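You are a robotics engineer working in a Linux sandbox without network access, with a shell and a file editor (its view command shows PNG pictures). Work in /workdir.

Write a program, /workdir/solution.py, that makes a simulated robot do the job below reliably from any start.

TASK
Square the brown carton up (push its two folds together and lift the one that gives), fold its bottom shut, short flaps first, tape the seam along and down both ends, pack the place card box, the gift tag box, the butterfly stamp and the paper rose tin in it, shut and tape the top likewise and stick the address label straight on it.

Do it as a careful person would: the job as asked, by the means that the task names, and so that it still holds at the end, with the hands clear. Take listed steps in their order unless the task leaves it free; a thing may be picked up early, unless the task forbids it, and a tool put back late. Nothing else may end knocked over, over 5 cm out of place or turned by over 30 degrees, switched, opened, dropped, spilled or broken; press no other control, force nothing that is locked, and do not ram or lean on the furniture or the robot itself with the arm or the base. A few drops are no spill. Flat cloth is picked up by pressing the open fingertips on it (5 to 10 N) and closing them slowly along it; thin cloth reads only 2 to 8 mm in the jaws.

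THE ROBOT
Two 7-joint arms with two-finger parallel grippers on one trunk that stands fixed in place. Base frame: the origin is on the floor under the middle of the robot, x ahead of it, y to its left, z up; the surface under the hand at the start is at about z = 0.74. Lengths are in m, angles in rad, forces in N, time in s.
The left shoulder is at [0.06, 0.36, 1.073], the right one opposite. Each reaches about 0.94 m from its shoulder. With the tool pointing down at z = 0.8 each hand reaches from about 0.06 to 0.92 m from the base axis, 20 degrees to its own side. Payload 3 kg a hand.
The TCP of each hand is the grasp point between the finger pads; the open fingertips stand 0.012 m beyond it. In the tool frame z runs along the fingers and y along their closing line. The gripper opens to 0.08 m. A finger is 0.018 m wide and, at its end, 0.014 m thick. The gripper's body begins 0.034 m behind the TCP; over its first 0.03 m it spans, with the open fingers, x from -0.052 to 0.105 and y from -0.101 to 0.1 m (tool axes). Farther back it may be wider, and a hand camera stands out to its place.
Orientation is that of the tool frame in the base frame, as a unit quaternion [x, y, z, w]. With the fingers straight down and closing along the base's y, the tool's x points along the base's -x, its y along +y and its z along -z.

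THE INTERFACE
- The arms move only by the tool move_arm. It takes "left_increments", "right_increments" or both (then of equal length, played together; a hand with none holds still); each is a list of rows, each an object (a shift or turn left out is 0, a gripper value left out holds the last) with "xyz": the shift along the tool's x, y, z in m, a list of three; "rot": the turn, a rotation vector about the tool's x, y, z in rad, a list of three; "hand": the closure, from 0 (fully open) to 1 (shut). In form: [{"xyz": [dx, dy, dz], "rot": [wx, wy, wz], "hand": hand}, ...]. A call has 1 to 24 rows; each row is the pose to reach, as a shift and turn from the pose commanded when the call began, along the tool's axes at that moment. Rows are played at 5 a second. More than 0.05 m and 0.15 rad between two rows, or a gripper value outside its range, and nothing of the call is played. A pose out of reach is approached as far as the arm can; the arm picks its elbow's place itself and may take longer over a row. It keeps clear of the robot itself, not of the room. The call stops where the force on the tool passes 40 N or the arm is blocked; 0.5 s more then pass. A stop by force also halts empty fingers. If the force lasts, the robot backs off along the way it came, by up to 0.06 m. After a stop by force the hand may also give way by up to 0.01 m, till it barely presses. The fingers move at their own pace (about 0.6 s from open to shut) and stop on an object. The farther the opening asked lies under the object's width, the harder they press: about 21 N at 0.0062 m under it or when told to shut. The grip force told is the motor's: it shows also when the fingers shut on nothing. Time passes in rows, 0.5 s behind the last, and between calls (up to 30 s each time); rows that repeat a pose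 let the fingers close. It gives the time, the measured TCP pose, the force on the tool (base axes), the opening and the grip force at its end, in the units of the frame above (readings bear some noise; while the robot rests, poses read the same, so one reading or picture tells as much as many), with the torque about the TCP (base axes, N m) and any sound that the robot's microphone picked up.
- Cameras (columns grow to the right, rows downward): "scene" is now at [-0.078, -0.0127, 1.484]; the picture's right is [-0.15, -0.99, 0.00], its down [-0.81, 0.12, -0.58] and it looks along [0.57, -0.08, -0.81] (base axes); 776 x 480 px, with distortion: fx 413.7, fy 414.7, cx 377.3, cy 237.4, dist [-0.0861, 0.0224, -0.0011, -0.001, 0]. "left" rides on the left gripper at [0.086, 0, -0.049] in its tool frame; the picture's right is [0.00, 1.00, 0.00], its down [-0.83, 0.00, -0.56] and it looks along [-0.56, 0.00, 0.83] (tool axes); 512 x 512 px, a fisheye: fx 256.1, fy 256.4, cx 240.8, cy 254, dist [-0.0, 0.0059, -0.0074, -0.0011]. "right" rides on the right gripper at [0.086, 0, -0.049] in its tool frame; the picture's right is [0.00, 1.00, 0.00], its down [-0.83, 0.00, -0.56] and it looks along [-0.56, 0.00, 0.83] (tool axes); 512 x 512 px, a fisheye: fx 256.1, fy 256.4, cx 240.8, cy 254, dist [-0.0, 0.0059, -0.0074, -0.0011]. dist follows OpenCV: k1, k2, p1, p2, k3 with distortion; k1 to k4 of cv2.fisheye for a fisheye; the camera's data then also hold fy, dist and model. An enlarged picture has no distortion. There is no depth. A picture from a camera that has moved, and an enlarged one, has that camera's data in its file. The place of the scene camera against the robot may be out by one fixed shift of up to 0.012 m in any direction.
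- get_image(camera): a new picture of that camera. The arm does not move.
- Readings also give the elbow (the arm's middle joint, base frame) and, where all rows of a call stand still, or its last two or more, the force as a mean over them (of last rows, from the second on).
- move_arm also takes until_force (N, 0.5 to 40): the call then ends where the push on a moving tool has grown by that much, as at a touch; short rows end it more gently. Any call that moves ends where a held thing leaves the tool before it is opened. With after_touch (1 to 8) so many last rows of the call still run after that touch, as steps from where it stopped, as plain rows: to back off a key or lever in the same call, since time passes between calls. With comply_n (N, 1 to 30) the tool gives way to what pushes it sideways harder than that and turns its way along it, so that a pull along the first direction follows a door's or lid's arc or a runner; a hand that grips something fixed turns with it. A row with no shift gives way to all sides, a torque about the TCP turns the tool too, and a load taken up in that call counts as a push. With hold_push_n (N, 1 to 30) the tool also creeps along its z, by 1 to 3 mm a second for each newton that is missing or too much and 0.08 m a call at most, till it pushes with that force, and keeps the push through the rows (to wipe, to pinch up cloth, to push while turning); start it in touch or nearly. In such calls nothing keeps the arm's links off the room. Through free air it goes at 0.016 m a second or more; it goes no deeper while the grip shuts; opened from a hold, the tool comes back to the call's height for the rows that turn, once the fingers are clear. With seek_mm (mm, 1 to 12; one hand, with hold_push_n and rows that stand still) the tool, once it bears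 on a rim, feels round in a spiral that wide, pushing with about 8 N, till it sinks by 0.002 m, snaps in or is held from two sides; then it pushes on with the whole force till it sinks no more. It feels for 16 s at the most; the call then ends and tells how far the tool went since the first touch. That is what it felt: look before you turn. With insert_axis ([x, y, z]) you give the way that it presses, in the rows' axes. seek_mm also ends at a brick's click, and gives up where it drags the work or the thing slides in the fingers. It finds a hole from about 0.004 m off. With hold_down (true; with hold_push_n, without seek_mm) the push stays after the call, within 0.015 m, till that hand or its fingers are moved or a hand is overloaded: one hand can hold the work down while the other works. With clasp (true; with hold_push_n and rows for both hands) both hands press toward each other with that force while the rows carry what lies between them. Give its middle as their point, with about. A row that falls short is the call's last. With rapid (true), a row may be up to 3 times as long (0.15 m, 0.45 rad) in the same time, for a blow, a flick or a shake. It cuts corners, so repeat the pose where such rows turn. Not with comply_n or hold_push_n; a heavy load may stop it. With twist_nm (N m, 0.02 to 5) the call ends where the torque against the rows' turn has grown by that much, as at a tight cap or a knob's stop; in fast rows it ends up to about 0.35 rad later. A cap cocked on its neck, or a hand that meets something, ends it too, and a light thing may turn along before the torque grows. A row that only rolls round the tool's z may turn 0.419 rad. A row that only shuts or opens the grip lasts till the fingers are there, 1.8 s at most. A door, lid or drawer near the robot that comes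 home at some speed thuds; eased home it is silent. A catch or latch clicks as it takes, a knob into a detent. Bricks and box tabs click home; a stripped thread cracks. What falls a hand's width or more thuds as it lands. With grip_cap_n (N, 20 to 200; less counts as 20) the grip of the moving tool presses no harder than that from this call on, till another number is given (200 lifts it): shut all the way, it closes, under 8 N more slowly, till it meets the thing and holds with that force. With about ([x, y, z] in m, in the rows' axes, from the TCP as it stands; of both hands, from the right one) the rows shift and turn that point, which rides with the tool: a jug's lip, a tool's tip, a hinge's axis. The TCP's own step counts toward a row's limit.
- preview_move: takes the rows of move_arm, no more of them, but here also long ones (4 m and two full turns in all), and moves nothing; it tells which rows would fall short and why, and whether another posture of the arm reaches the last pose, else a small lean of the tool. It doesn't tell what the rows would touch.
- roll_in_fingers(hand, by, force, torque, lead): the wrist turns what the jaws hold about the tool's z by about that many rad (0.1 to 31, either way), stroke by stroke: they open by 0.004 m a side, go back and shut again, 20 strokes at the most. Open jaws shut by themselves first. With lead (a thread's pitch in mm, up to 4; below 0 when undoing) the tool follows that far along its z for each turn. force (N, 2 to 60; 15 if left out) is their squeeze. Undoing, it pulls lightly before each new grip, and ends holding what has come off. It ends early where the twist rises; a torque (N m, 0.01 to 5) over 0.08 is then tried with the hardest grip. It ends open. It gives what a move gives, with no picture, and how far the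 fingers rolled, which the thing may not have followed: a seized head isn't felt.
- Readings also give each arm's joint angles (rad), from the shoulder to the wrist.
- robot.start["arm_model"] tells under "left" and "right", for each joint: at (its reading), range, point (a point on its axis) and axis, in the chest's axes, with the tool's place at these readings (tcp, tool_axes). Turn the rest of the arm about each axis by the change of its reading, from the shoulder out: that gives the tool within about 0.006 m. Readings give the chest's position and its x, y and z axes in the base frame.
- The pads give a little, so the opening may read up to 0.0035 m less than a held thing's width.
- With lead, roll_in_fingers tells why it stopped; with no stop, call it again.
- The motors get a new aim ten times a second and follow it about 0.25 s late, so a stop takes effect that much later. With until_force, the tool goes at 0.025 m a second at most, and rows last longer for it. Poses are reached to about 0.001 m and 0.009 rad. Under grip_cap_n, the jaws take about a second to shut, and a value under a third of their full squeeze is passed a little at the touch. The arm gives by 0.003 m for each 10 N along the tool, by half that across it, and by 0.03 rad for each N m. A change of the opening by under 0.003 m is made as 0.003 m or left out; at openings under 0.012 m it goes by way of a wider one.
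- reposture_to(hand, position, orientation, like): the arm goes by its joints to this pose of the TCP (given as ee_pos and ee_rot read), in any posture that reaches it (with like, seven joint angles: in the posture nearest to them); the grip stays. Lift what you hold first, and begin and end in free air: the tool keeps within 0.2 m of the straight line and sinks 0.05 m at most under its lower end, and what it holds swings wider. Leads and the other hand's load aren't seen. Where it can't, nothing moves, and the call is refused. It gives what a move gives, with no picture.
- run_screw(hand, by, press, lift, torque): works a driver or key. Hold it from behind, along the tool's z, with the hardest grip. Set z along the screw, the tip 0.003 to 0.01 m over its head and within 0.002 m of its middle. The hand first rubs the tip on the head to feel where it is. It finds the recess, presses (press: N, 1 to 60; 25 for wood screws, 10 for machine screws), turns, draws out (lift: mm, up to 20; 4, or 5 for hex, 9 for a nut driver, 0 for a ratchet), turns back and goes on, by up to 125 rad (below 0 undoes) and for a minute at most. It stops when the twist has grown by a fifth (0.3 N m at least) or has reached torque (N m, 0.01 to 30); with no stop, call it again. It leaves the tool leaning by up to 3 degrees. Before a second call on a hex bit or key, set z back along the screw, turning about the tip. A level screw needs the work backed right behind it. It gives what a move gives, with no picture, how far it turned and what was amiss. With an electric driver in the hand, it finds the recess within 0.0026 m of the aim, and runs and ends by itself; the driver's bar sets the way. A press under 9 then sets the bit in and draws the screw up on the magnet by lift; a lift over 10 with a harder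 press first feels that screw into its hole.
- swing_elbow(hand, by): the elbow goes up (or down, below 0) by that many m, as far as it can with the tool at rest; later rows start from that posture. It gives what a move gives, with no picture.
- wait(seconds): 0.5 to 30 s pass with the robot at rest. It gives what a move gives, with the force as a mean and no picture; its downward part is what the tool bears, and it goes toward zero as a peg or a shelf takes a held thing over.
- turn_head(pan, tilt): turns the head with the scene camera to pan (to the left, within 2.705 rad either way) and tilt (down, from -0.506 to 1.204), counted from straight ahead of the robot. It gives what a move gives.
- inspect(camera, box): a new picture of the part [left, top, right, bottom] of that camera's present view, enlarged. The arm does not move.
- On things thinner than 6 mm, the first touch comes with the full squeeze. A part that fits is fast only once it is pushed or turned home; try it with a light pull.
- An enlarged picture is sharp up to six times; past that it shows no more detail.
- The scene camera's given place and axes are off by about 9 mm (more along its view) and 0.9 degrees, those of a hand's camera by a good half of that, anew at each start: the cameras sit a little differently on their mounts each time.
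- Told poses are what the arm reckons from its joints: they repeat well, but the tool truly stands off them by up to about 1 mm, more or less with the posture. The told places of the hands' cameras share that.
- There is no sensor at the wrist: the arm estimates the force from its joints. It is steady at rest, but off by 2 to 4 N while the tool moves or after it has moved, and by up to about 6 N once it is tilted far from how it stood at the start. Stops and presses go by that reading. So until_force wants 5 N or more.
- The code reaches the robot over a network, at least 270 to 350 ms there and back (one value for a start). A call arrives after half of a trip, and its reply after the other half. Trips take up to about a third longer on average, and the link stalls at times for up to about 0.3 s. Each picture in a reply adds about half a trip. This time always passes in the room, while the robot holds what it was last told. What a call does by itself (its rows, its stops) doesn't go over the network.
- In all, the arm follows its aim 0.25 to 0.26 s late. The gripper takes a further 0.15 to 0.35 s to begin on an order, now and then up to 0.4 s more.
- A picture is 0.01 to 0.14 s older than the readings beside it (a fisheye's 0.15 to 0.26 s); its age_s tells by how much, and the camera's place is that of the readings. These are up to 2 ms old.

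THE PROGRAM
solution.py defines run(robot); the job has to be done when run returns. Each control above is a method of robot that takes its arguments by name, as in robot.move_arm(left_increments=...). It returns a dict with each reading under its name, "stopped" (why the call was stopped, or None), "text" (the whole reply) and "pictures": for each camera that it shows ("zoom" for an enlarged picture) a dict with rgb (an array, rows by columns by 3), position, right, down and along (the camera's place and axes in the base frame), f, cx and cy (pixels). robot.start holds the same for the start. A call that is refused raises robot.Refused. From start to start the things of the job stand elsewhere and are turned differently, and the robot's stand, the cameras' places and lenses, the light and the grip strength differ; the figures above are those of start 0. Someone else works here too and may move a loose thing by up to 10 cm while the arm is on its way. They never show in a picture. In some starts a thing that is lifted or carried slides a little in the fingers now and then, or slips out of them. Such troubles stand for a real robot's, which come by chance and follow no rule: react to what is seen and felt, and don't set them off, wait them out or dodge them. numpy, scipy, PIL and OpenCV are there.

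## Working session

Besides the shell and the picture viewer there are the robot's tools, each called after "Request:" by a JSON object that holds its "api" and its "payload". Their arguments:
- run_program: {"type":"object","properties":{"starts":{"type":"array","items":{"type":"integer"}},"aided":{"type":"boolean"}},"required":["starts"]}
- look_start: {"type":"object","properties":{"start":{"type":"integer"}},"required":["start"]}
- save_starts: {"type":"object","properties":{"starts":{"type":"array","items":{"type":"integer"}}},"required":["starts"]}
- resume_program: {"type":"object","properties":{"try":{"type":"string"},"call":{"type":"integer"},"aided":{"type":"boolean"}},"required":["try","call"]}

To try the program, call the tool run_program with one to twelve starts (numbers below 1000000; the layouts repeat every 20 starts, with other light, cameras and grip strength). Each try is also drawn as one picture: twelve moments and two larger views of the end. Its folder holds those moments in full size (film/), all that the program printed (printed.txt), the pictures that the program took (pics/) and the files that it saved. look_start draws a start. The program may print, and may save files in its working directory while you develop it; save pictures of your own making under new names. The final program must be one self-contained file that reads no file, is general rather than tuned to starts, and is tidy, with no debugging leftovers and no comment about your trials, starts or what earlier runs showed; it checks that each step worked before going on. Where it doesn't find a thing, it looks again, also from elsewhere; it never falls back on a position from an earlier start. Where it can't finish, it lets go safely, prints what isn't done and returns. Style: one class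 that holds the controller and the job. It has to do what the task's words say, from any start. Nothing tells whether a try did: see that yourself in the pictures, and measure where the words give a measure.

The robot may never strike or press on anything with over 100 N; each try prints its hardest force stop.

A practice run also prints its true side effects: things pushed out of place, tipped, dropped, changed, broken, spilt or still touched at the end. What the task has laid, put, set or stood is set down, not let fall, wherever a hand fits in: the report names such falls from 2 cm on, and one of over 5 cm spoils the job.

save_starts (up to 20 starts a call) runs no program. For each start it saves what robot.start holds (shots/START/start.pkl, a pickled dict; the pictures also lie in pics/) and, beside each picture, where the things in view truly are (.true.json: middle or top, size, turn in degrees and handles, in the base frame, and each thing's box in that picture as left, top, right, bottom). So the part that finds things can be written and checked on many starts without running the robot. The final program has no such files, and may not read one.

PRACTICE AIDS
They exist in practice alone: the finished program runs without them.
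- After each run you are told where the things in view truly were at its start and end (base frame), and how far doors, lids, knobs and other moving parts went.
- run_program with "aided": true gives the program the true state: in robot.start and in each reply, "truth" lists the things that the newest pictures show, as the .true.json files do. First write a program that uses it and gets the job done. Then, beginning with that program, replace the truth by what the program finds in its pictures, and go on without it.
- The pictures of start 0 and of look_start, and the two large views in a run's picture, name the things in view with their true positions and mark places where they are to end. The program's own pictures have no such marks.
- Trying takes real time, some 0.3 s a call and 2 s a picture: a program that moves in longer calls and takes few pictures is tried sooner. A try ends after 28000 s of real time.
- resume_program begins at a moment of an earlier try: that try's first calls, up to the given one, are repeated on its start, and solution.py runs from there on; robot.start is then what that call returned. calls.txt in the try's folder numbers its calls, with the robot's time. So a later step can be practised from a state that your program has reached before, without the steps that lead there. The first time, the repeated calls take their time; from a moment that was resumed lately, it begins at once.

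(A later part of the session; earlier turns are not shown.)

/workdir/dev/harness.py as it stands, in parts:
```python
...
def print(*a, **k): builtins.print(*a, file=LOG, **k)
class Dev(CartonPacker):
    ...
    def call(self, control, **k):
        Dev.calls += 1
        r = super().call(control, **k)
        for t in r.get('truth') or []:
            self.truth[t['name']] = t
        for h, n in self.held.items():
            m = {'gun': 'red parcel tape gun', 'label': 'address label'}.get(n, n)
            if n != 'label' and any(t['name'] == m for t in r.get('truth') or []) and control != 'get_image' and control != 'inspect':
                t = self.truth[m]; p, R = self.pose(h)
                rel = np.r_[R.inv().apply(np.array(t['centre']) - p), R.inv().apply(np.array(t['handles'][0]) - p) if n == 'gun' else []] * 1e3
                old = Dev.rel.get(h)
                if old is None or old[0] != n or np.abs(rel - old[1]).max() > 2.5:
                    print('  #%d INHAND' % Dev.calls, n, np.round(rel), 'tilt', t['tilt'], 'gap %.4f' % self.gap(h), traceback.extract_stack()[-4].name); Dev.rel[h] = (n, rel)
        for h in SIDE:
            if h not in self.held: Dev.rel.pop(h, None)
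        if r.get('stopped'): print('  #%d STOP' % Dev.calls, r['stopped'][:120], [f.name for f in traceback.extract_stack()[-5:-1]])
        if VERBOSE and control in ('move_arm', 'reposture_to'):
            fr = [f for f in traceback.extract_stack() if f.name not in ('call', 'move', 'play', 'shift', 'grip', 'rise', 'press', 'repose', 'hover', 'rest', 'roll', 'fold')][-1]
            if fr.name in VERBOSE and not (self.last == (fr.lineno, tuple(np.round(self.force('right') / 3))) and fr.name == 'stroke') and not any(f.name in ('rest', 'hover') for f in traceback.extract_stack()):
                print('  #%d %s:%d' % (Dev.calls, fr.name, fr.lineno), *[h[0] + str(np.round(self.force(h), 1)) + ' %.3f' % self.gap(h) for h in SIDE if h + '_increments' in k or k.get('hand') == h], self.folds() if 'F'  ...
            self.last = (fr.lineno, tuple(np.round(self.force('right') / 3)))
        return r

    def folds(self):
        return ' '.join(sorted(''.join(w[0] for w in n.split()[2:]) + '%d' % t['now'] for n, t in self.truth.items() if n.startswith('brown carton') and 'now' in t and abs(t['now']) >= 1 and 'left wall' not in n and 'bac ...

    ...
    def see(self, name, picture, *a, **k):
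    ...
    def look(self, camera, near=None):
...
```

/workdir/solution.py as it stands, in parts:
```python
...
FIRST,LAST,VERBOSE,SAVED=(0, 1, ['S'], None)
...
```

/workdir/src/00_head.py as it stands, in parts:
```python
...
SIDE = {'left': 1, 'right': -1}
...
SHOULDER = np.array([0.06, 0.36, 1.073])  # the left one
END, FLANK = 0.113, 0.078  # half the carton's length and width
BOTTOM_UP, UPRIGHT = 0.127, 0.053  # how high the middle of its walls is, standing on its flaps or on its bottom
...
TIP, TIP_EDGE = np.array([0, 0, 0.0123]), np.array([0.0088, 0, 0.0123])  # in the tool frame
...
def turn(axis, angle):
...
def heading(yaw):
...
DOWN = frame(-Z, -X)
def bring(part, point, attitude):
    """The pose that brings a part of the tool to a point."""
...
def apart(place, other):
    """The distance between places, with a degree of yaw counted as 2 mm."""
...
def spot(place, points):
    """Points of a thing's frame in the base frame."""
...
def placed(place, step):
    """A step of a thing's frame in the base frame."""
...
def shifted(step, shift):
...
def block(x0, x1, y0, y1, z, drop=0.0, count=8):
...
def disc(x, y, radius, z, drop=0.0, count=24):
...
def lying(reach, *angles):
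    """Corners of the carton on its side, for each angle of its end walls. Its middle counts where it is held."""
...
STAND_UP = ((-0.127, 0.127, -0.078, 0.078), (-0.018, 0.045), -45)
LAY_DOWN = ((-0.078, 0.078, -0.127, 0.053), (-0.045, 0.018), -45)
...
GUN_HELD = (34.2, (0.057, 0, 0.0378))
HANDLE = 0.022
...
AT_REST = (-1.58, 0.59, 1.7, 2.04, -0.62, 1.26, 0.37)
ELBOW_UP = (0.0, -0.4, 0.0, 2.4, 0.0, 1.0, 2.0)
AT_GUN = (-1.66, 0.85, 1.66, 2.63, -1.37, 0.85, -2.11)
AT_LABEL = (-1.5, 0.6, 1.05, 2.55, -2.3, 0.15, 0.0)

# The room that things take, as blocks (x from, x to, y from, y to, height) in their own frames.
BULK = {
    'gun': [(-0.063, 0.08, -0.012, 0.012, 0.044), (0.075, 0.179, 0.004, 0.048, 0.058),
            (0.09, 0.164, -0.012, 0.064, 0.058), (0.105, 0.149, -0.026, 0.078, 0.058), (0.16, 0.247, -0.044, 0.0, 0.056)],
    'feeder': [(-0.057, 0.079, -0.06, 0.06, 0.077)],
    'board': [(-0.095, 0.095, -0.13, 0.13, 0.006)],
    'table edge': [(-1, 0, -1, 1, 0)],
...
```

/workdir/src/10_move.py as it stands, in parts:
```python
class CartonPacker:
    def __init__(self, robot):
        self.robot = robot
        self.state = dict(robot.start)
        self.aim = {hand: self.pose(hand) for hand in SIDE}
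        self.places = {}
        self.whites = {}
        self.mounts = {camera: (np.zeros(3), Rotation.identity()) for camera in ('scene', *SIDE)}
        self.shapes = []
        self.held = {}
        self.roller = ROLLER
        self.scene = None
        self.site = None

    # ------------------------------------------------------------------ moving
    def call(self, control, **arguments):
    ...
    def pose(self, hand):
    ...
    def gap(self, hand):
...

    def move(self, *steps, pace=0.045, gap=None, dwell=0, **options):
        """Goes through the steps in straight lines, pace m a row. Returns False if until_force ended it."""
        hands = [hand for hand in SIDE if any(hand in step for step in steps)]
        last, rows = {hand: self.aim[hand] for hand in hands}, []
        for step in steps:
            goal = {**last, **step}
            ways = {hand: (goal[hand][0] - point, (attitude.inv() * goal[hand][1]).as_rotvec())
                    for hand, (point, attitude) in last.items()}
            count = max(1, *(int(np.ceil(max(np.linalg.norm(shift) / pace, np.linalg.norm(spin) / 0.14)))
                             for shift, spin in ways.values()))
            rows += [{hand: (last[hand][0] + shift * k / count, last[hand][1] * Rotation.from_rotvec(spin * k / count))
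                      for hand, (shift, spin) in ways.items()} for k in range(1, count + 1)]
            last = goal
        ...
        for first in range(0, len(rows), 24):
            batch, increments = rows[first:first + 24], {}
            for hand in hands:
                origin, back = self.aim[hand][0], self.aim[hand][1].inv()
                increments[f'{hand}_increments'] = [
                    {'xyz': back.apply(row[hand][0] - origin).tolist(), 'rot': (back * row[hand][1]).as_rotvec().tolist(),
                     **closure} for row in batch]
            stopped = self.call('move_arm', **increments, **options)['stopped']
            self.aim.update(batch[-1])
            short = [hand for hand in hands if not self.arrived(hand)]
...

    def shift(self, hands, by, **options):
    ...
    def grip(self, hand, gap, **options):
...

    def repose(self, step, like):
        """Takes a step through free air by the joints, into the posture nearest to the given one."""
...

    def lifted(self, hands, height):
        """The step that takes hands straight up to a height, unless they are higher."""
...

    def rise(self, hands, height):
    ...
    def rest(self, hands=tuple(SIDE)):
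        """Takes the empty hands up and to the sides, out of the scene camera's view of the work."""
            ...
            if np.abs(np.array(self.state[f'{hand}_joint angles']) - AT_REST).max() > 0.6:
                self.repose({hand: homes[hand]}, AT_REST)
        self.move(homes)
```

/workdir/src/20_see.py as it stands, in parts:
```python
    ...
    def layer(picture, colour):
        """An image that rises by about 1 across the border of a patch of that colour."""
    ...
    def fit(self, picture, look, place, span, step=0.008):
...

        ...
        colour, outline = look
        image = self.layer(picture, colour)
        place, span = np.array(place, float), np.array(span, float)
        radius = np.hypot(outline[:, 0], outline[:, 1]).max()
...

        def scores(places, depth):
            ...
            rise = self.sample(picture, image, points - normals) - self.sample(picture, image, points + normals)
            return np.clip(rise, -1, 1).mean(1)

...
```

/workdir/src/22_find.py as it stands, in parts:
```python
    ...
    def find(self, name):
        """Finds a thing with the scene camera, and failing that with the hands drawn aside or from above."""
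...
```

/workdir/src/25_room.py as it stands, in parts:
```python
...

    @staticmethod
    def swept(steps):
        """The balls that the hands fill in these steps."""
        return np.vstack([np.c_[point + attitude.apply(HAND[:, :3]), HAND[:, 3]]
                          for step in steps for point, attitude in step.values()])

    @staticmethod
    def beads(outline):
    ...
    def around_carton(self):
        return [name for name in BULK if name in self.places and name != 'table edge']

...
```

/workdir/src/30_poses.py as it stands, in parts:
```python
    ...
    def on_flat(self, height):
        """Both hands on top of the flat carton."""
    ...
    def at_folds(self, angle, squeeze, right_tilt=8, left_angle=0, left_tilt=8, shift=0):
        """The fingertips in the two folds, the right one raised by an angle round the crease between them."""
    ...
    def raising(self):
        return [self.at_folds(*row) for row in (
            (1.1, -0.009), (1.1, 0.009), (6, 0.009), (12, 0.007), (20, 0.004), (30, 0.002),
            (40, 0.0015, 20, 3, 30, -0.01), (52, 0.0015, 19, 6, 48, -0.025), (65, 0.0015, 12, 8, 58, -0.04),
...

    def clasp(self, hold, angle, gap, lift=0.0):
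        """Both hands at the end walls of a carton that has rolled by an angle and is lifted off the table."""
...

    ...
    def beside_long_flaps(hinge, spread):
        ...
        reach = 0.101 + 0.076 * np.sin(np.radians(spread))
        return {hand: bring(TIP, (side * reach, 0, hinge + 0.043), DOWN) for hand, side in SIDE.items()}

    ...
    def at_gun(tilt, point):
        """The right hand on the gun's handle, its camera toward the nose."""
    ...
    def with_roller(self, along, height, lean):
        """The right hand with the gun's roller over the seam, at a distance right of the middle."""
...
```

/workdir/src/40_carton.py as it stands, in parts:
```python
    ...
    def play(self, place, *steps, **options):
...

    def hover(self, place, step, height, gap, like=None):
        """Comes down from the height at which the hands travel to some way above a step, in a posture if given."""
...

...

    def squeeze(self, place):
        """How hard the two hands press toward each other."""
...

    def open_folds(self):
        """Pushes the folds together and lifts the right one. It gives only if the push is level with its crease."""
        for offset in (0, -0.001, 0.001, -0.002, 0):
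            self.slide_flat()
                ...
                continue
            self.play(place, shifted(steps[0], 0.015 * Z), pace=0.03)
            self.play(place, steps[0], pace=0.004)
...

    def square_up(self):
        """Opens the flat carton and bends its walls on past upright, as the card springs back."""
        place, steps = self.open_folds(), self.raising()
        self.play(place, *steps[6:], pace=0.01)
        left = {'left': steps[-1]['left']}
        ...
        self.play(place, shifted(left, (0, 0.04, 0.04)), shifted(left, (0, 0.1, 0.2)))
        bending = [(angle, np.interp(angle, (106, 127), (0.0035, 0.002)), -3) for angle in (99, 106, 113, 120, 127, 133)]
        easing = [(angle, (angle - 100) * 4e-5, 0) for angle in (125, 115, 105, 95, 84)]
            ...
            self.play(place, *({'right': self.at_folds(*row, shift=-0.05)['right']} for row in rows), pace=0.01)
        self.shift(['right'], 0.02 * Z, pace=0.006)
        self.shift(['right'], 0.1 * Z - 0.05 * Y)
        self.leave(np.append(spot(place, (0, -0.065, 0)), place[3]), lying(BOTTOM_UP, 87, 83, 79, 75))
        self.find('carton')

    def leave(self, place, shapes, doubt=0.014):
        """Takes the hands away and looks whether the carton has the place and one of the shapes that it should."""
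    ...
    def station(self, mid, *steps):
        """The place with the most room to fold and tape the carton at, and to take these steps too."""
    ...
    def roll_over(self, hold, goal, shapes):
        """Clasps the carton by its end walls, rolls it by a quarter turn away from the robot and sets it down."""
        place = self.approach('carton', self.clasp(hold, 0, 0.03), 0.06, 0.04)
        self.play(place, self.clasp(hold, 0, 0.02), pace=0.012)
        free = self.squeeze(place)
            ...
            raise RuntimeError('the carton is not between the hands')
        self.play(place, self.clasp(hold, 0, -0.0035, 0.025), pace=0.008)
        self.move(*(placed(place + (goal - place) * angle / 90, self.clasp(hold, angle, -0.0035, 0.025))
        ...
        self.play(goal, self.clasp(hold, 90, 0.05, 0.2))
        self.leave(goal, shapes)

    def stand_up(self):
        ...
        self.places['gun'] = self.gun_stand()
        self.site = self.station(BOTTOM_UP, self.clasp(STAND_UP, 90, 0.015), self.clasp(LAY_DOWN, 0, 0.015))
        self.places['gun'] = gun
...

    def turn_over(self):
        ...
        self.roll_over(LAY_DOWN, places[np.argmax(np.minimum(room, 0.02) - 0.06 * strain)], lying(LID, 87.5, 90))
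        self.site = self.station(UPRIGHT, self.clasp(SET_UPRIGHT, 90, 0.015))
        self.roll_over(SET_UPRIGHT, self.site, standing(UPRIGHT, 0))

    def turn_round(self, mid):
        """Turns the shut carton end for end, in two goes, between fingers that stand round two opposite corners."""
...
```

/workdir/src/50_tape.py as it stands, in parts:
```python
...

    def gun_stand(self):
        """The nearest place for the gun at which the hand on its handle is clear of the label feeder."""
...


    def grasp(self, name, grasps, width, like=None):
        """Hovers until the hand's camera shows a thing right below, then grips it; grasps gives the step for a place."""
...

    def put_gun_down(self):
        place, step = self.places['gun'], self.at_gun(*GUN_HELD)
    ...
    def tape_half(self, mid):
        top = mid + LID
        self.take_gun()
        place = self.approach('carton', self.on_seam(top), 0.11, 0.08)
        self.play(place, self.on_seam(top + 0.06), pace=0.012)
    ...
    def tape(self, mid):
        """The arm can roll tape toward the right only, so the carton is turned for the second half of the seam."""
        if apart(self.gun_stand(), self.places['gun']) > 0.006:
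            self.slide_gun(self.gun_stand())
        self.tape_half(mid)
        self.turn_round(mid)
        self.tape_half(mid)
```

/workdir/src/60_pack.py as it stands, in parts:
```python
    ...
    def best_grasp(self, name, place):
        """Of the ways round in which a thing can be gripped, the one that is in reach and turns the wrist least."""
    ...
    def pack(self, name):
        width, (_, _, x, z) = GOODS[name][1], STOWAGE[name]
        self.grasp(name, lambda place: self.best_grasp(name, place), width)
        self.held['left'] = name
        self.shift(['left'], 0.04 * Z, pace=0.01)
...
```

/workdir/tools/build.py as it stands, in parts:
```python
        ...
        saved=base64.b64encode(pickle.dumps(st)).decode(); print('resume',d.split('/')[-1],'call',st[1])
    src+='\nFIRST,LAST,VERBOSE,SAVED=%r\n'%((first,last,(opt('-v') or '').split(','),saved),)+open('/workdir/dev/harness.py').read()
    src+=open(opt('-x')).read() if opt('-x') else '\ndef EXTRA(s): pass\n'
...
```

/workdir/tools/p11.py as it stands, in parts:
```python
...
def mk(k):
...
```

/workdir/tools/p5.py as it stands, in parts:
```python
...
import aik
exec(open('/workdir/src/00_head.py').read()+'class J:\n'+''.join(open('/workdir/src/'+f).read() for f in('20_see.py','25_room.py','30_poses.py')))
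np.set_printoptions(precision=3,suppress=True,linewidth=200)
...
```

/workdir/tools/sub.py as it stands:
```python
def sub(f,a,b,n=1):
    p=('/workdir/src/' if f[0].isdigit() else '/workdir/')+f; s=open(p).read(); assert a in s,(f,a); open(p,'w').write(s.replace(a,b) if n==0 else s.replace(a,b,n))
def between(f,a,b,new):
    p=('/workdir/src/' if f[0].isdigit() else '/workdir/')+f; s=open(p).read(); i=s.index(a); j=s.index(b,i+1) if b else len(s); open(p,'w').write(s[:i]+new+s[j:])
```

View /tmp/m.png

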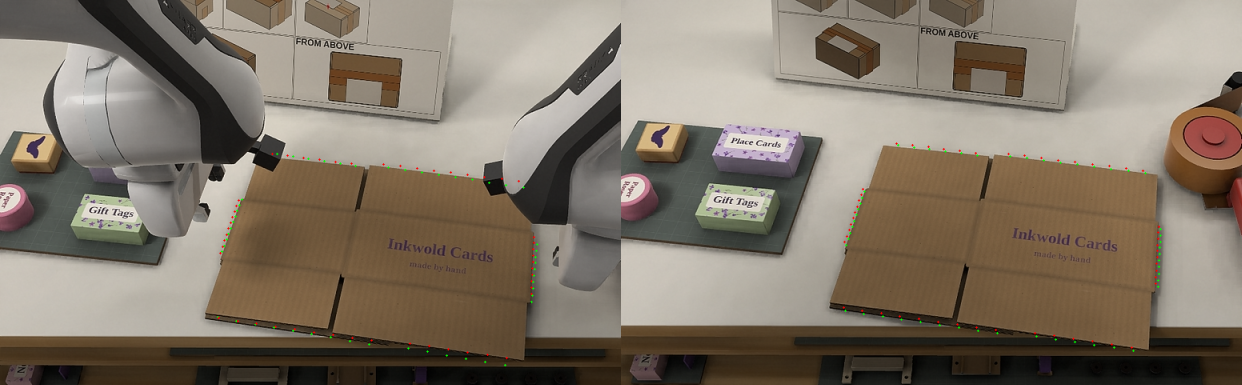

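```bash
cd /workdir
python3 - <<'E'
exec(open('/workdir/tools/sub.py').read())
# --- moving
sub('10_move.py','''            batch, increments = rows[first:first + 24], {}
            for hand in hands:
                origin, back = self.aim[hand][0], self.aim[hand][1].inv()
                increments[f'{hand}_increments'] = [
                    {'xyz': back.apply(row[hand][0] - origin).tolist(), 'rot': (back * row[hand][1]).as_rotvec().tolist(),
                     **closure} for row in batch]
            stopped = self.call('move_arm', **increments, **options)['stopped']
''','''            batch = rows[first:first + 24]
            stopped = self.call('move_arm', **self.increments(hands, batch, **closure), **options)['stopped']
''')
sub('10_move.py','''    def move(self, *steps''','''    def increments(self, hands, steps, **closure):
        """Steps as the robot takes them: from the present aim and along the tool's axes."""
        rows = {}
        for hand in hands:
            origin, back = self.aim[hand][0], self.aim[hand][1].inv()
            rows[f'{hand}_increments'] = [
                {'xyz': back.apply(step[hand][0] - origin).tolist(), 'rot': (back * step[hand][1]).as_rotvec().tolist(),
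                 **closure} for step in steps if hand in step]
        return rows

    def move(self, *steps''')
between('10_move.py','    def repose(','    def lifted(','''    def repose(self, hand, pose, like):
        """Goes through free air by the joints, into the posture nearest to the given one. Tells whether it can."""
        try:
            reply = self.robot.reposture_to(hand=hand, position=pose[0].tolist(), orientation=pose[1].as_quat().tolist(),
                                            like=list(like))
        except self.robot.Refused:
            return False
        self.state.update(reply)
        self.aim[hand] = self.pose(hand)
        if reply['stopped']:
            raise RuntimeError(reply['stopped'])
        return True

    def prepare(self, hand, pose, like, steps):
        """Goes to a pose in a posture, the given one if possible, from which the arm can take all the steps."""
        for posture in (like, *(other for other in POSTURES if other != like)):
            if (self.repose(hand, pose, posture)
                    and 'every row is in reach' in self.call('preview_move', **self.increments([hand], steps))['text']):
                return
        self.repose(hand, pose, like)

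''')
sub('10_move.py','self.repose({hand: homes[hand]}, AT_REST)','self.repose(hand, homes[hand], AT_REST)')
sub('00_head.py','''AT_GUN = (''','''CLASPING = (-0.5, 0.4, 0.6, 2.4, 1.6, 1.3, -0.5)
AT_GUN = (''')
sub('00_head.py','''-2.3, 0.15, 0.0)
''','''-2.3, 0.15, 0.0)
POSTURES = (AT_REST, CLASPING, ELBOW_UP, AT_GUN, (-1.2, 1.0, 1.6, 2.6, 2.3, 0.4, -1.4), (0.8, 0.7, -1.4, 2.4, 1.4, 2.4, -0.8))
''')
sub('00_head.py',"""    'feeder': [(-0.057""","""    'flat carton': [(-0.127, 0.127, -0.26, 0.11, 0.012)],
    'carton': [(-FLANK, FLANK, -END, END, 0.22)],
    'site': [(-x, x, -y, y, 0) for x, y in ((0.137, 0.05), (0.1, 0.1), (0.05, 0.137))],
    'feeder': [(-0.057""")
sub('25_room.py',"name != 'table edge']","name not in ('flat carton', 'carton', 'site', 'table edge')]")
sub('25_room.py','''    @staticmethod
    def grid(''','''    def room_to_slide(self, outline, start, places, names):
        """The room that an outline has at each of the places, and on its straight way there."""
        return np.min([self.room(self.beads(outline), start + share * (places - start), names) + leeway
                       for share, leeway in ((0.33, 0.008), (0.67, 0.008), (1, 0.002))], axis=0)

    @staticmethod
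    def grid(''')
# --- seeing
sub('20_see.py','''            return np.clip(rise, -1, 1).mean(1)''','''            if colour == 'brown' and rim is not None:  # the table's front is brown as well
                rise *= (points + normals - rim[:3]) @ heading(rim[3]) > 0.002
            return np.clip(rise, -1, 1).mean(1)''')
sub('20_see.py',"""        image = self.layer(picture, colour)
""","""        image, rim = self.layer(picture, colour), self.places.get('table edge')
""")
# --- poses
sub('30_poses.py','(1.1, -0.009), (1.1, 0.009), (6, 0.009)','(1.8, -0.009), (1.8, 0.009), (6, 0.009)')
sub('30_poses.py',"""        return {hand: bring(TIP, (side * reach, 0, hinge + 0.043), DOWN) for hand, side in SIDE.items()}""","""        return {hand: bring(TIP, (side * reach, 0, hinge + 0.043), turn(Y, side * (15 - spread / 3)) * DOWN)
                for hand, side in SIDE.items()}""")
# --- carton
between('40_carton.py','    def hover(','    def squeeze(','''    def hover(self, place, step, height, gap, like=None, onward=()):
        """Comes down from the height at which the hands travel to some way above a step.

        With a posture to aim for, it first makes sure that the arms can take the step and the onward ones."""
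        goal = placed(place, shifted(step, height * Z))
        above = {hand: (np.append(point[:2], max(point[2], 1.05)), attitude) for hand, (point, attitude) in goal.items()}
        if like:
            self.rise(goal, 1.05)
            for hand in goal:
                self.prepare(hand, above[hand], like, [goal, placed(place, step), *onward])
        self.move(*[self.lifted(goal, 1.05)] * 2, above, above, goal, gap=gap)

    def approach(self, name, step, height, gap, like=None, onward=()):
        """Hovers over a thing and looks whether it is still there; if not, finds it anew and comes again."""
        for _ in range(4):
            place = self.places[name]
            self.hover(place, step, height, gap, like, onward)
            if self.see(name, self.look('scene', place), shown=0.5) and apart(self.places[name], place) < 0.014:
                self.places[name] = place
                return place
            self.rest()
            self.find(name)
        raise RuntimeError(f'the {name} does not stay in one place')

    def squaring_place(self, tolerance):
        """Where the hands have most room and reach to square the carton up: its own place, if that nearly does."""
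        place, things = self.places['flat carton'], self.around_carton()
        places = self.grid(place, np.arange(-10, 11) * 0.01, np.arange(-16, 17) * 0.005, np.arange(-9, 10) * 5)
        hands = self.swept(self.raising() + [shifted(self.clasp(STAND_UP, 0, 0.02), y * Y) for y in (-0.055, -0.085)])
        room = np.min([self.room(hands, places, things),
                       self.room_to_slide(block(*BULK['flat carton'][0][:4], 0, count=10), place, places, things),
                       self.room(self.beads(block(-0.07, 0.07, -0.26, 0.11, 0, count=3)), places, ['table edge'])], axis=0)
        strain = np.maximum(np.abs(places[:, 3] - 4) - 14, 0) / 500 + np.maximum(np.abs(places[:, 0] - 0.51) - 0.09, 0) / 4
        way = apart(places, place)
        merit = np.minimum(room, 0.013) - strain - 0.03 * way
        return place if merit[way.argmin()] > merit.max() - tolerance else places[merit.argmax()]

    def slide_flat(self, tolerance):
        """Slides the flat carton to where it is best squared up."""
        for _ in range(3):
            place, goal = self.places['flat carton'], self.squaring_place(tolerance)
            if apart(goal, place) == 0:
                return
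            there = self.approach('flat carton', self.on_flat(0.0125), 0.07, 0, ELBOW_UP, [placed(goal, self.on_flat(0.0085))])
            if apart(there, place) == 0:
                self.play(place, self.on_flat(0.017), pace=0.02)
                self.play(place, self.on_flat(0.0085), pace=0.003)
                self.play(goal, self.on_flat(0.0085), pace=0.005)
                self.shift(SIDE, 0.02 * Z, pace=0.01)
                self.rest()
                self.places['flat carton'], tolerance = goal, 0.008
                self.find('flat carton')

''')
between('40_carton.py','        for offset in (0, -0.001','            self.play(place, shifted(steps[0], 0.015','''        for attempt, offset in enumerate((0, 0.001, 0, -0.001, 0.002, 0)):
            self.slide_flat(0.008 if attempt else 0.003)
            steps = [{**step, **shifted({'right': step['right']}, offset * Z)} for step in self.raising()[:6]]
            place = self.places['flat carton']
            onward = [placed(place, step) for step in self.raising() + self.overbending()]
            if apart(self.approach('flat carton', steps[0], 0.07, 0.048, ELBOW_UP, onward), place) > 0:
                continue
''')
between('40_carton.py','        bending = [','        self.shift([\'right\'], 0.02 * Z, pace=0.006)','''        self.play(place, *self.overbending()[:6], pace=0.01)
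        self.play(place, *self.overbending()[6:], pace=0.01)
''')
sub('40_carton.py','''        self.leave(np.append(spot(place, (0, -0.065, 0)), place[3]), lying(BOTTOM_UP, 87, 83, 79, 75))
        self.find('carton')
''','''        del self.places['flat carton']
        self.leave(np.append(spot(place, (0, -0.08, 0)), place[3]), lying(BOTTOM_UP, 87, 83, 79, 75), 0)
''')
sub('40_carton.py','''        place, steps = self.open_folds(), self.raising()
''','''        if self.cramp(self.places['gun'][None]) > 0.01:
            self.slide_gun(lambda: self.gun_stand('flat carton'))
        place, steps = self.open_folds(), self.raising()
''')
sub('30_poses.py','''    def clasp(''','''    def overbending(self):
        bending = [(angle, np.interp(angle, (106, 127), (0.0035, 0.002)), -3) for angle in (99, 106, 113, 120, 127, 133)]
        easing = [(angle, (angle - 100) * 4e-5, 0) for angle in (125, 115, 105, 95, 84)]
        return [{'right': self.at_folds(*row, shift=-0.05)['right']} for row in bending + easing]

    def clasp(''')
sub('40_carton.py','''        place = self.approach('carton', self.clasp(hold, 0, 0.03), 0.06, 0.04)
''','''        def rolling(start):
            return [placed(start + (goal - start) * angle / 90, self.clasp(hold, angle, -0.0035, 0.025))
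                    for angle in range(0, 91, 6)]

        leaving = [placed(goal, self.clasp(hold, 90, gap, lift)) for gap, lift in ((0.015, 0), (0.02, 0.06), (0.05, 0.2))]
        place = self.approach('carton', self.clasp(hold, 0, 0.03), 0.06, 0.04, CLASPING, rolling(self.places['carton']) + leaving)
''')
between('40_carton.py','        self.play(place, self.clasp(hold, 0, -0.0035, 0.025), pace=0.008)','        self.leave(goal, shapes)','''        self.move(rolling(place)[0], pace=0.008)
        self.move(*rolling(place)[1:])
        self.play(goal, self.clasp(hold, 90, -0.0035), pace=0.004)
        for step, pace in zip(leaving, (0.005, 0.03, 0.045)):
            self.move(step, pace=pace)
''')
sub('40_carton.py','self.site = self.station(BOTTOM_UP',"self.places['site'] = self.station(BOTTOM_UP")
sub('40_carton.py','self.site = self.station(UPRIGHT',"self.places['site'] = self.station(UPRIGHT")
sub('40_carton.py','self.site',"self.places['site']",0)
sub('00_head.py','        self.site = None\n','        self.gun_home = None\n')
# --- gun
between('50_tape.py','    def gun_stand(','    def put_gun_down(','''    def grasp(self, name, step, width, like=None, onward=()):
        """Takes a step onto a thing and grips it. Gives up if the hand's camera shows it elsewhere than it was."""
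        (hand, (_, attitude)), = step.items()
        place, opening = self.places[name], min(width + 0.022, 0.08)
        before = shifted(step, attitude.apply(-0.04 * Z))
        self.hover(place, step, 0.09, opening, like, onward)
        if not self.see(name, self.look(hand)):
            self.rest()
            self.find(name)
            return False
        if apart(self.places[name], place) > 0.012:
            return False
        place = self.places[name]
        self.play(place, before)
        if (self.play(place, step, pace=0.005, until_force=14)
                and self.see(name, self.look(hand), shown=0.7) and apart(self.places[name], place) < 0.008):
            self.places[name] = place
            self.grip(hand, 0)
            if abs(self.gap(hand) - width) < 0.006:
                return True
            self.grip(hand, opening)
        self.play(place, before, pace=0.01)
        return False

    @staticmethod
    def cramp(places):
        """By how much the right wrist is too near its shoulder, with the hand on the gun at each of these places."""
        wrists = places[:, 0] + 1j * places[:, 1] - 0.06 * np.exp(1j * np.radians(places[:, 3]))
        return np.maximum(0.29 - np.abs(wrists - complex(SHOULDER[0], -SHOULDER[1])), 0)

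    def gun_stand(self, *others, home=None):
        """The nearest place for the gun at which the hand has room on its handle, or else the one nearest to home."""
        gun, things = self.places['gun'], {*self.around_carton(), *others} - {'gun'}
        places = self.grid(gun, np.arange(-26, 27) * 0.005, np.arange(-16, 17) * 0.005, np.arange(-2, 3) * 6)
        outline = np.vstack([block(*part[:4], 0, count=3) for part in BULK['gun']])
        hand = self.swept([self.at_gun(*GUN_HELD) if home is None else self.on_handle()])
        room = np.min([self.room_to_slide(outline, gun, places, things), self.room(hand, places, things),
                       self.room(self.beads(disc(0, 0, 0.02, 0)), places, ['table edge'])], axis=0)
        way = apart(places, gun)
        merit = np.minimum(room, 0.012) - (0.05 * way + self.cramp(places) / 4 if home is None else apart(places, home) / 5)
        return gun if merit[way.argmin()] > merit.max() - 0.004 else places[merit.argmax()]

    def slide_gun(self, choose):
        """Slides the gun over the table to the place that choose gives, unless it is there."""
        for _ in range(6):
            goal, step = choose(), self.on_handle()
            if apart(goal, self.places['gun']) == 0:
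                return
            if self.grasp('gun', step, HANDLE, ELBOW_OUT, [placed(goal, step)]):
                if self.gun_home is None:
                    self.gun_home = self.places['gun']
                self.play(goal, step, pace=0.006)
                self.grip('right', 2 * HANDLE)
                self.shift(['right'], 0.06 * Z)
                self.places['gun'] = goal
                return
        raise RuntimeError('the gun could not be moved')

    def take_gun(self, onward):
        step = self.at_gun(*GUN_HELD)
        for _ in range(6):
            self.slide_gun(lambda: self.gun_stand('site', 'carton'))
            lifted = placed(self.places['gun'], shifted(step, 0.27 * Z))
            if self.grasp('gun', step, HANDLE, AT_GUN, [lifted, *onward]):
                self.held['right'] = 'gun'
                self.shift(['right'], 0.04 * Z, pace=0.008)
                return self.rise(['right'], 1.05)
        raise RuntimeError('the gun could not be gripped')

''')
sub('50_tape.py','ELBOW_OUT','AT_REST')
sub('30_poses.py','''    @staticmethod
    def at_goods(''','''    @staticmethod
    def on_handle():
        """The right hand upright on the top of the gun's handle, where it passes over the label feeder."""
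        return {'right': (np.array([0.035, 0, 0.047]), DOWN)}

    @staticmethod
    def at_goods(''')
sub('50_tape.py','''        self.take_gun()
''','''        self.take_gun([placed(self.places['carton'], self.with_roller(along, top + height, lean)) for along, height, lean in (
            (0.15, 0.08, 45), (-0.012, 0.04, 30), (-0.012, 0, 30), (0.111, 0, 50), (0.125, 0, 80), (0.118, -0.06, 80), (0.24, 0.01, 70))])
''')
between('50_tape.py','        if apart(self.gun_stand()','        self.tape_half(mid)\n        self.turn','')
sub('50_tape.py','''        self.turn_round(mid)
        self.tape_half(mid)
''','''        self.turn_round(mid)
        self.tape_half(mid)
        if mid == UPRIGHT and self.gun_home is not None and apart(self.places['gun'], self.gun_home) > 0.03:
            self.slide_gun(lambda: self.gun_stand('carton', home=self.gun_home))
''')
sub('60_pack.py','''        self.grasp(name, lambda place: self.best_grasp(name, place), width)
''','''        if not any(self.grasp(name, self.best_grasp(name, self.places[name]), width) for _ in range(6)):
            raise RuntimeError(f'the {name} could not be gripped')
''')
# harness
sub('dev/harness.py','''    def folds(self):''','''    def repose(self, hand, pose, like):
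        Dev.calls += 1; ok = super().repose(hand, pose, like)
        fr = [f.name for f in traceback.extract_stack()]
        if 'prepare' in fr and ('P' in VERBOSE or not ok): print('  #%d repose' % Dev.calls, hand, fr[-5:-3], ok, np.round(self.state[hand + '_joint angles'], 1))
        return ok

    def folds(self):''')
sub('dev/harness.py','''        if r.get('stopped'):''','''        if control == 'preview_move' and 'every row' not in r['text']: print('  #%d PREVIEW' % Dev.calls, list(k), [f.name for f in traceback.extract_stack()[-7:-4]], r['text'][:260].replace('\\n', ' '))
        if r.get('stopped'):''')
E
cat > /tmp/a.py <<'E'
exec(open('/workdir/tools/p11.py').read().split("if __name__")[0])
for k in range(20):
    s=mk(k); t=time.time(); g0=s.places['gun']; c=s.cramp(g0[None])[0]
    if c>0.01: s.places['gun']=s.gun_stand('flat carton')
    g1=s.places['gun']; f=s.squaring_place(0.003); r=s.room(s.swept(s.raising()),f[None],s.around_carton())[0]
    del s.places['flat carton']; g2=s.places['gun']=s.gun_stand()
    site=s.places['site']=s.places['carton']=s.station(BOTTOM_UP, s.clasp(STAND_UP, 90, 0.015), s.clasp(LAY_DOWN, 0, 0.015))
    s.places['gun']=g1; g3=s.gun_stand('site','carton'); s.places['gun']=g3; g4=s.gun_stand('carton',home=g0)
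    d=lambda g:np.round((g-g0)[[0,1,3]]*(1e3,1e3,1)).astype(int)
    print(k,'cramp %.2f'%c,d(g1),'flat',f[[0,1,3]],'%.3f'%r,'stand',d(g2),d(g3),'site',site[:2],'back',d(g4),'%.0fs'%(time.time()-t))
E
python3 /tmp/a.py
```

```text
Traceback (most recent call last):
  File "<stdin>", line 176, in <module>
  File "<string>", line 2, in sub
AssertionError: ('00_head.py', '        self.site = None\n')
Traceback (most recent call last):
  File "/tmp/a.py", line 3, in <module>
    s=mk(k); t=time.time(); g0=s.places['gun']; c=s.cramp(g0[None])[0]
                                                  ^^^^^^^
AttributeError: 'CartonPacker' object has no attribute 'cramp'. Did you mean: 'clasp'?
```

```bash
cd /workdir; grep -n "self.site" src/*.py; python3 - <<'E'
exec(open('/workdir/tools/sub.py').read())
sub('10_move.py','        self.site = None\n','        self.gun_home = None\n')
between('50_tape.py','    def gun_stand(','    def put_gun_down(','''    def grasp(self, name, step, width, like=None, onward=()):
        """Takes a step onto a thing and grips it. Gives up if the hand's camera shows it elsewhere than it was."""
        (hand, (_, attitude)), = step.items()
        place, opening = self.places[name], min(width + 0.022, 0.08)
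        before = shifted(step, attitude.apply(-0.04 * Z))
        self.hover(place, step, 0.09, opening, like, onward)
        if not self.see(name, self.look(hand)):
            self.rest()
            self.find(name)
            return False
        if apart(self.places[name], place) > 0.012:
            return False
        place = self.places[name]
        self.play(place, before)
        if (self.play(place, step, pace=0.005, until_force=14)
                and self.see(name, self.look(hand), shown=0.7) and apart(self.places[name], place) < 0.008):
            self.places[name] = place
            self.grip(hand, 0)
            if abs(self.gap(hand) - width) < 0.006:
                return True
            self.grip(hand, opening)
        self.play(place, before, pace=0.01)
        return False

    @staticmethod
    def cramp(places):
        """By how much the right wrist is too near its shoulder, with the hand on the gun at each of these places."""
        wrists = places[:, 0] + 1j * places[:, 1] - 0.06 * np.exp(1j * np.radians(places[:, 3]))
        return np.maximum(0.29 - np.abs(wrists - complex(SHOULDER[0], -SHOULDER[1])), 0)

    def gun_stand(self, *others, home=None):
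        """The nearest place for the gun at which the hand has room on its handle, or else the one nearest to home."""
        gun, things = self.places['gun'], {*self.around_carton(), *others} - {'gun'}
        places = self.grid(gun, np.arange(-26, 27) * 0.005, np.arange(-16, 17) * 0.005, np.arange(-2, 3) * 6)
        outline = np.vstack([block(*part[:4], 0, count=3) for part in BULK['gun']])
        hand = self.swept([self.at_gun(*GUN_HELD) if home is None else self.on_handle()])
        room = np.min([self.room_to_slide(outline, gun, places, things), self.room(hand, places, things),
                       self.room(self.beads(disc(0, 0, 0.02, 0)), places, ['table edge'])], axis=0)
        way = apart(places, gun)
        merit = np.minimum(room, 0.012) - (0.05 * way + self.cramp(places) / 4 if home is None else apart(places, home) / 5)
        return gun if merit[way.argmin()] > merit.max() - 0.004 else places[merit.argmax()]

    def slide_gun(self, choose):
        """Slides the gun over the table to the place that choose gives, unless it is there."""
        for _ in range(6):
            goal, step = choose(), self.on_handle()
            if apart(goal, self.places['gun']) == 0:
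                return
            if self.grasp('gun', step, HANDLE, AT_REST, [placed(goal, step)]):
                if self.gun_home is None:
                    self.gun_home = self.places['gun']
                self.play(goal, step, pace=0.006)
                self.grip('right', 2 * HANDLE)
                self.shift(['right'], 0.06 * Z)
                self.places['gun'] = goal
                return
        raise RuntimeError('the gun could not be moved')

    def take_gun(self, onward):
        step = self.at_gun(*GUN_HELD)
        for _ in range(6):
            self.slide_gun(lambda: self.gun_stand('site', 'carton'))
            lifted = placed(self.places['gun'], shifted(step, 0.27 * Z))
            if self.grasp('gun', step, HANDLE, AT_GUN, [lifted, *onward]):
                self.held['right'] = 'gun'
                self.shift(['right'], 0.04 * Z, pace=0.008)
                return self.rise(['right'], 1.05)
        raise RuntimeError('the gun could not be gripped')

''')
sub('30_poses.py','''    @staticmethod
    def at_goods(''','''    @staticmethod
    def on_handle():
        """The right hand upright on the top of the gun's handle, where it passes over the label feeder."""
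        return {'right': (np.array([0.035, 0, 0.047]), DOWN)}

    @staticmethod
    def at_goods(''')
sub('50_tape.py','''        self.take_gun()
''','''        self.take_gun([placed(self.places['carton'], self.with_roller(along, top + height, lean)) for along, height, lean in (
            (0.15, 0.08, 45), (-0.012, 0.04, 30), (-0.012, 0, 30), (0.111, 0, 50), (0.125, 0, 80), (0.118, -0.06, 80), (0.24, 0.01, 70))])
''')
between('50_tape.py','        if apart(self.gun_stand()','        self.tape_half(mid)\n        self.turn','')
sub('50_tape.py','''        self.turn_round(mid)
        self.tape_half(mid)
''','''        self.turn_round(mid)
        self.tape_half(mid)
        if mid == UPRIGHT and self.gun_home is not None and apart(self.places['gun'], self.gun_home) > 0.03:
            self.slide_gun(lambda: self.gun_stand('carton', home=self.gun_home))
''')
sub('60_pack.py','''        self.grasp(name, lambda place: self.best_grasp(name, place), width)
''','''        if not any(self.grasp(name, self.best_grasp(name, self.places[name]), width) for _ in range(6)):
            raise RuntimeError(f'the {name} could not be gripped')
''')
# harness
sub('dev/harness.py','''    def folds(self):''','''    def repose(self, hand, pose, like):
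        Dev.calls += 1; ok = super().repose(hand, pose, like)
        fr = [f.name for f in traceback.extract_stack()]
        if 'prepare' in fr and ('P' in VERBOSE or not ok): print('  #%d repose' % Dev.calls, hand, fr[-5:-3], ok, np.round(self.state[hand + '_joint angles'], 1))
        return ok

    def folds(self):''')
sub('dev/harness.py','''        if r.get('stopped'):''','''        if control == 'preview_move' and 'every row' not in r['text']: print('  #%d PREVIEW' % Dev.calls, list(k), [f.name for f in traceback.extract_stack()[-7:-4]], r['text'][:260].replace('\\n', ' '))
        if r.get('stopped'):''')
E
python3 /tmp/a.py
```

```text
src/10_move.py:14:        self.site = None
0 cramp 0.10 [115  10 -12] flat [ 0.435  0.025 -8.   ] 0.011 stand [115  10 -12] [115  10 -12] site [0.455 0.025] back [0 0 0] 7s
1 cramp 0.00 [0 0 0] flat [0.43 0.16 2.  ] 0.013 stand [0 0 0] [0 0 0] site [0.54 0.08] back [0 0 0] 5s
2 cramp 0.00 [0 0 0] flat [ 0.524  0.096 -4.   ] 0.013 stand [-5 15  0] [-5 15  0] site [0.52  0.055] back [-5 15  0] 5s
3 cramp 0.00 [0 0 0] flat [0.606 0.066 4.   ] 0.026 stand [-15  20   0] [-15  20   0] site [0.565 0.05 ] back [-15  20   0] 5s
4 cramp 0.00 [0 0 0] flat [0.498 0.097 9.   ] 0.015 stand [0 0 0] [0 0 0] site [0.52 0.05] back [0 0 0] 5s
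5 cramp 0.00 [0 0 0] flat [ 0.414  0.176 -7.   ] 0.014 stand [15 20  6] [15 20  6] site [0.415 0.12 ] back [15 20  6] 5s
6 cramp 0.00 [0 0 0] flat [0.59  0.061 2.   ] 0.016 stand [-15  10  -6] [-15  10  -6] site [0.57 0.05] back [-15  10  -6] 5s
7 cramp 0.00 [0 0 0] flat [0.5   0.095 0.   ] 0.014 stand [-15   0   0] [-15   0   0] site [0.51 0.05] back [-15   0   0] 5s
8 cramp 0.00 [0 0 0] flat [ 0.541  0.119 -5.465] 0.013 stand [ 0 10  0] [ 0 10  0] site [0.515 0.07 ] back [ 0 10  0] 5s
9 cramp 0.00 [0 0 0] flat [ 0.449  0.082 -9.   ] 0.013 stand [0 0 0] [0 0 0] site [0.51  0.075] back [0 0 0] 6s
10 cramp 0.00 [0 0 0] flat [ 0.439  0.282 -9.   ] 0.017 stand [0 0 0] [0 0 0] site [0.435 0.225] back [0 0 0] 7s
11 cramp 0.00 [0 0 0] flat [0.564 0.074 5.   ] 0.016 stand [0 0 0] [0 0 0] site [0.57 0.05] back [0 0 0] 6s
12 cramp 0.00 [0 0 0] flat [ 0.465  0.271 -2.233] 0.015 stand [-20   5  -6] [-20   5  -6] site [0.525 0.17 ] back [-20   5  -6] 6s
13 cramp 0.02 [10 10 -6] flat [0.426 0.161 0.   ] 0.006 stand [10 10 -6] [10 10 -6] site [0.505 0.1  ] back [10 10 -6] 6s
14 cramp 0.01 [0 0 0] flat [  0.415   0.084 -11.   ] 0.014 stand [ 5 15  0] [ 5 15  0] site [0.505 0.095] back [ 5 15  0] 6s
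15 cramp 0.00 [0 0 0] flat [0.48  0.032 8.   ] 0.015 stand [ 0 15  0] [ 0 15  0] site [0.5  0.05] back [ 0 15  0] 6s
16 cramp 0.00 [0 0 0] flat [0.5   0.195 0.   ] 0.014 stand [-15   0   0] [-15   0   0] site [0.56 0.13] back [-15   0   0] 7s
17 cramp 0.00 [0 0 0] flat [ 0.441  0.037 -9.797] 0.014 stand [0 0 0] [0 0 0] site [0.51 0.05] back [0 0 0] 6s
18 cramp 0.01 [0 0 0] flat [ 0.402  0.005 -9.   ] 0.008 stand [0 0 0] [0 0 0] site [0.425 0.005] back [0 0 0] 6s
19 cramp 0.06 [ 45  30 -12] flat [  0.416   0.154 -10.   ] 0.012 stand [ 45  30 -12] [ 45  30 -12] site [0.435 0.12 ] back [0 0 0] 6s
```

```bash
cd /workdir; python3 tools/build.py 0 14 -v S,F,P,open_folds,fold_long_flaps,tape_half,stroke,roll_over,smooth_label,peel_label,lay_label,pack
```

```text
(no output)
```

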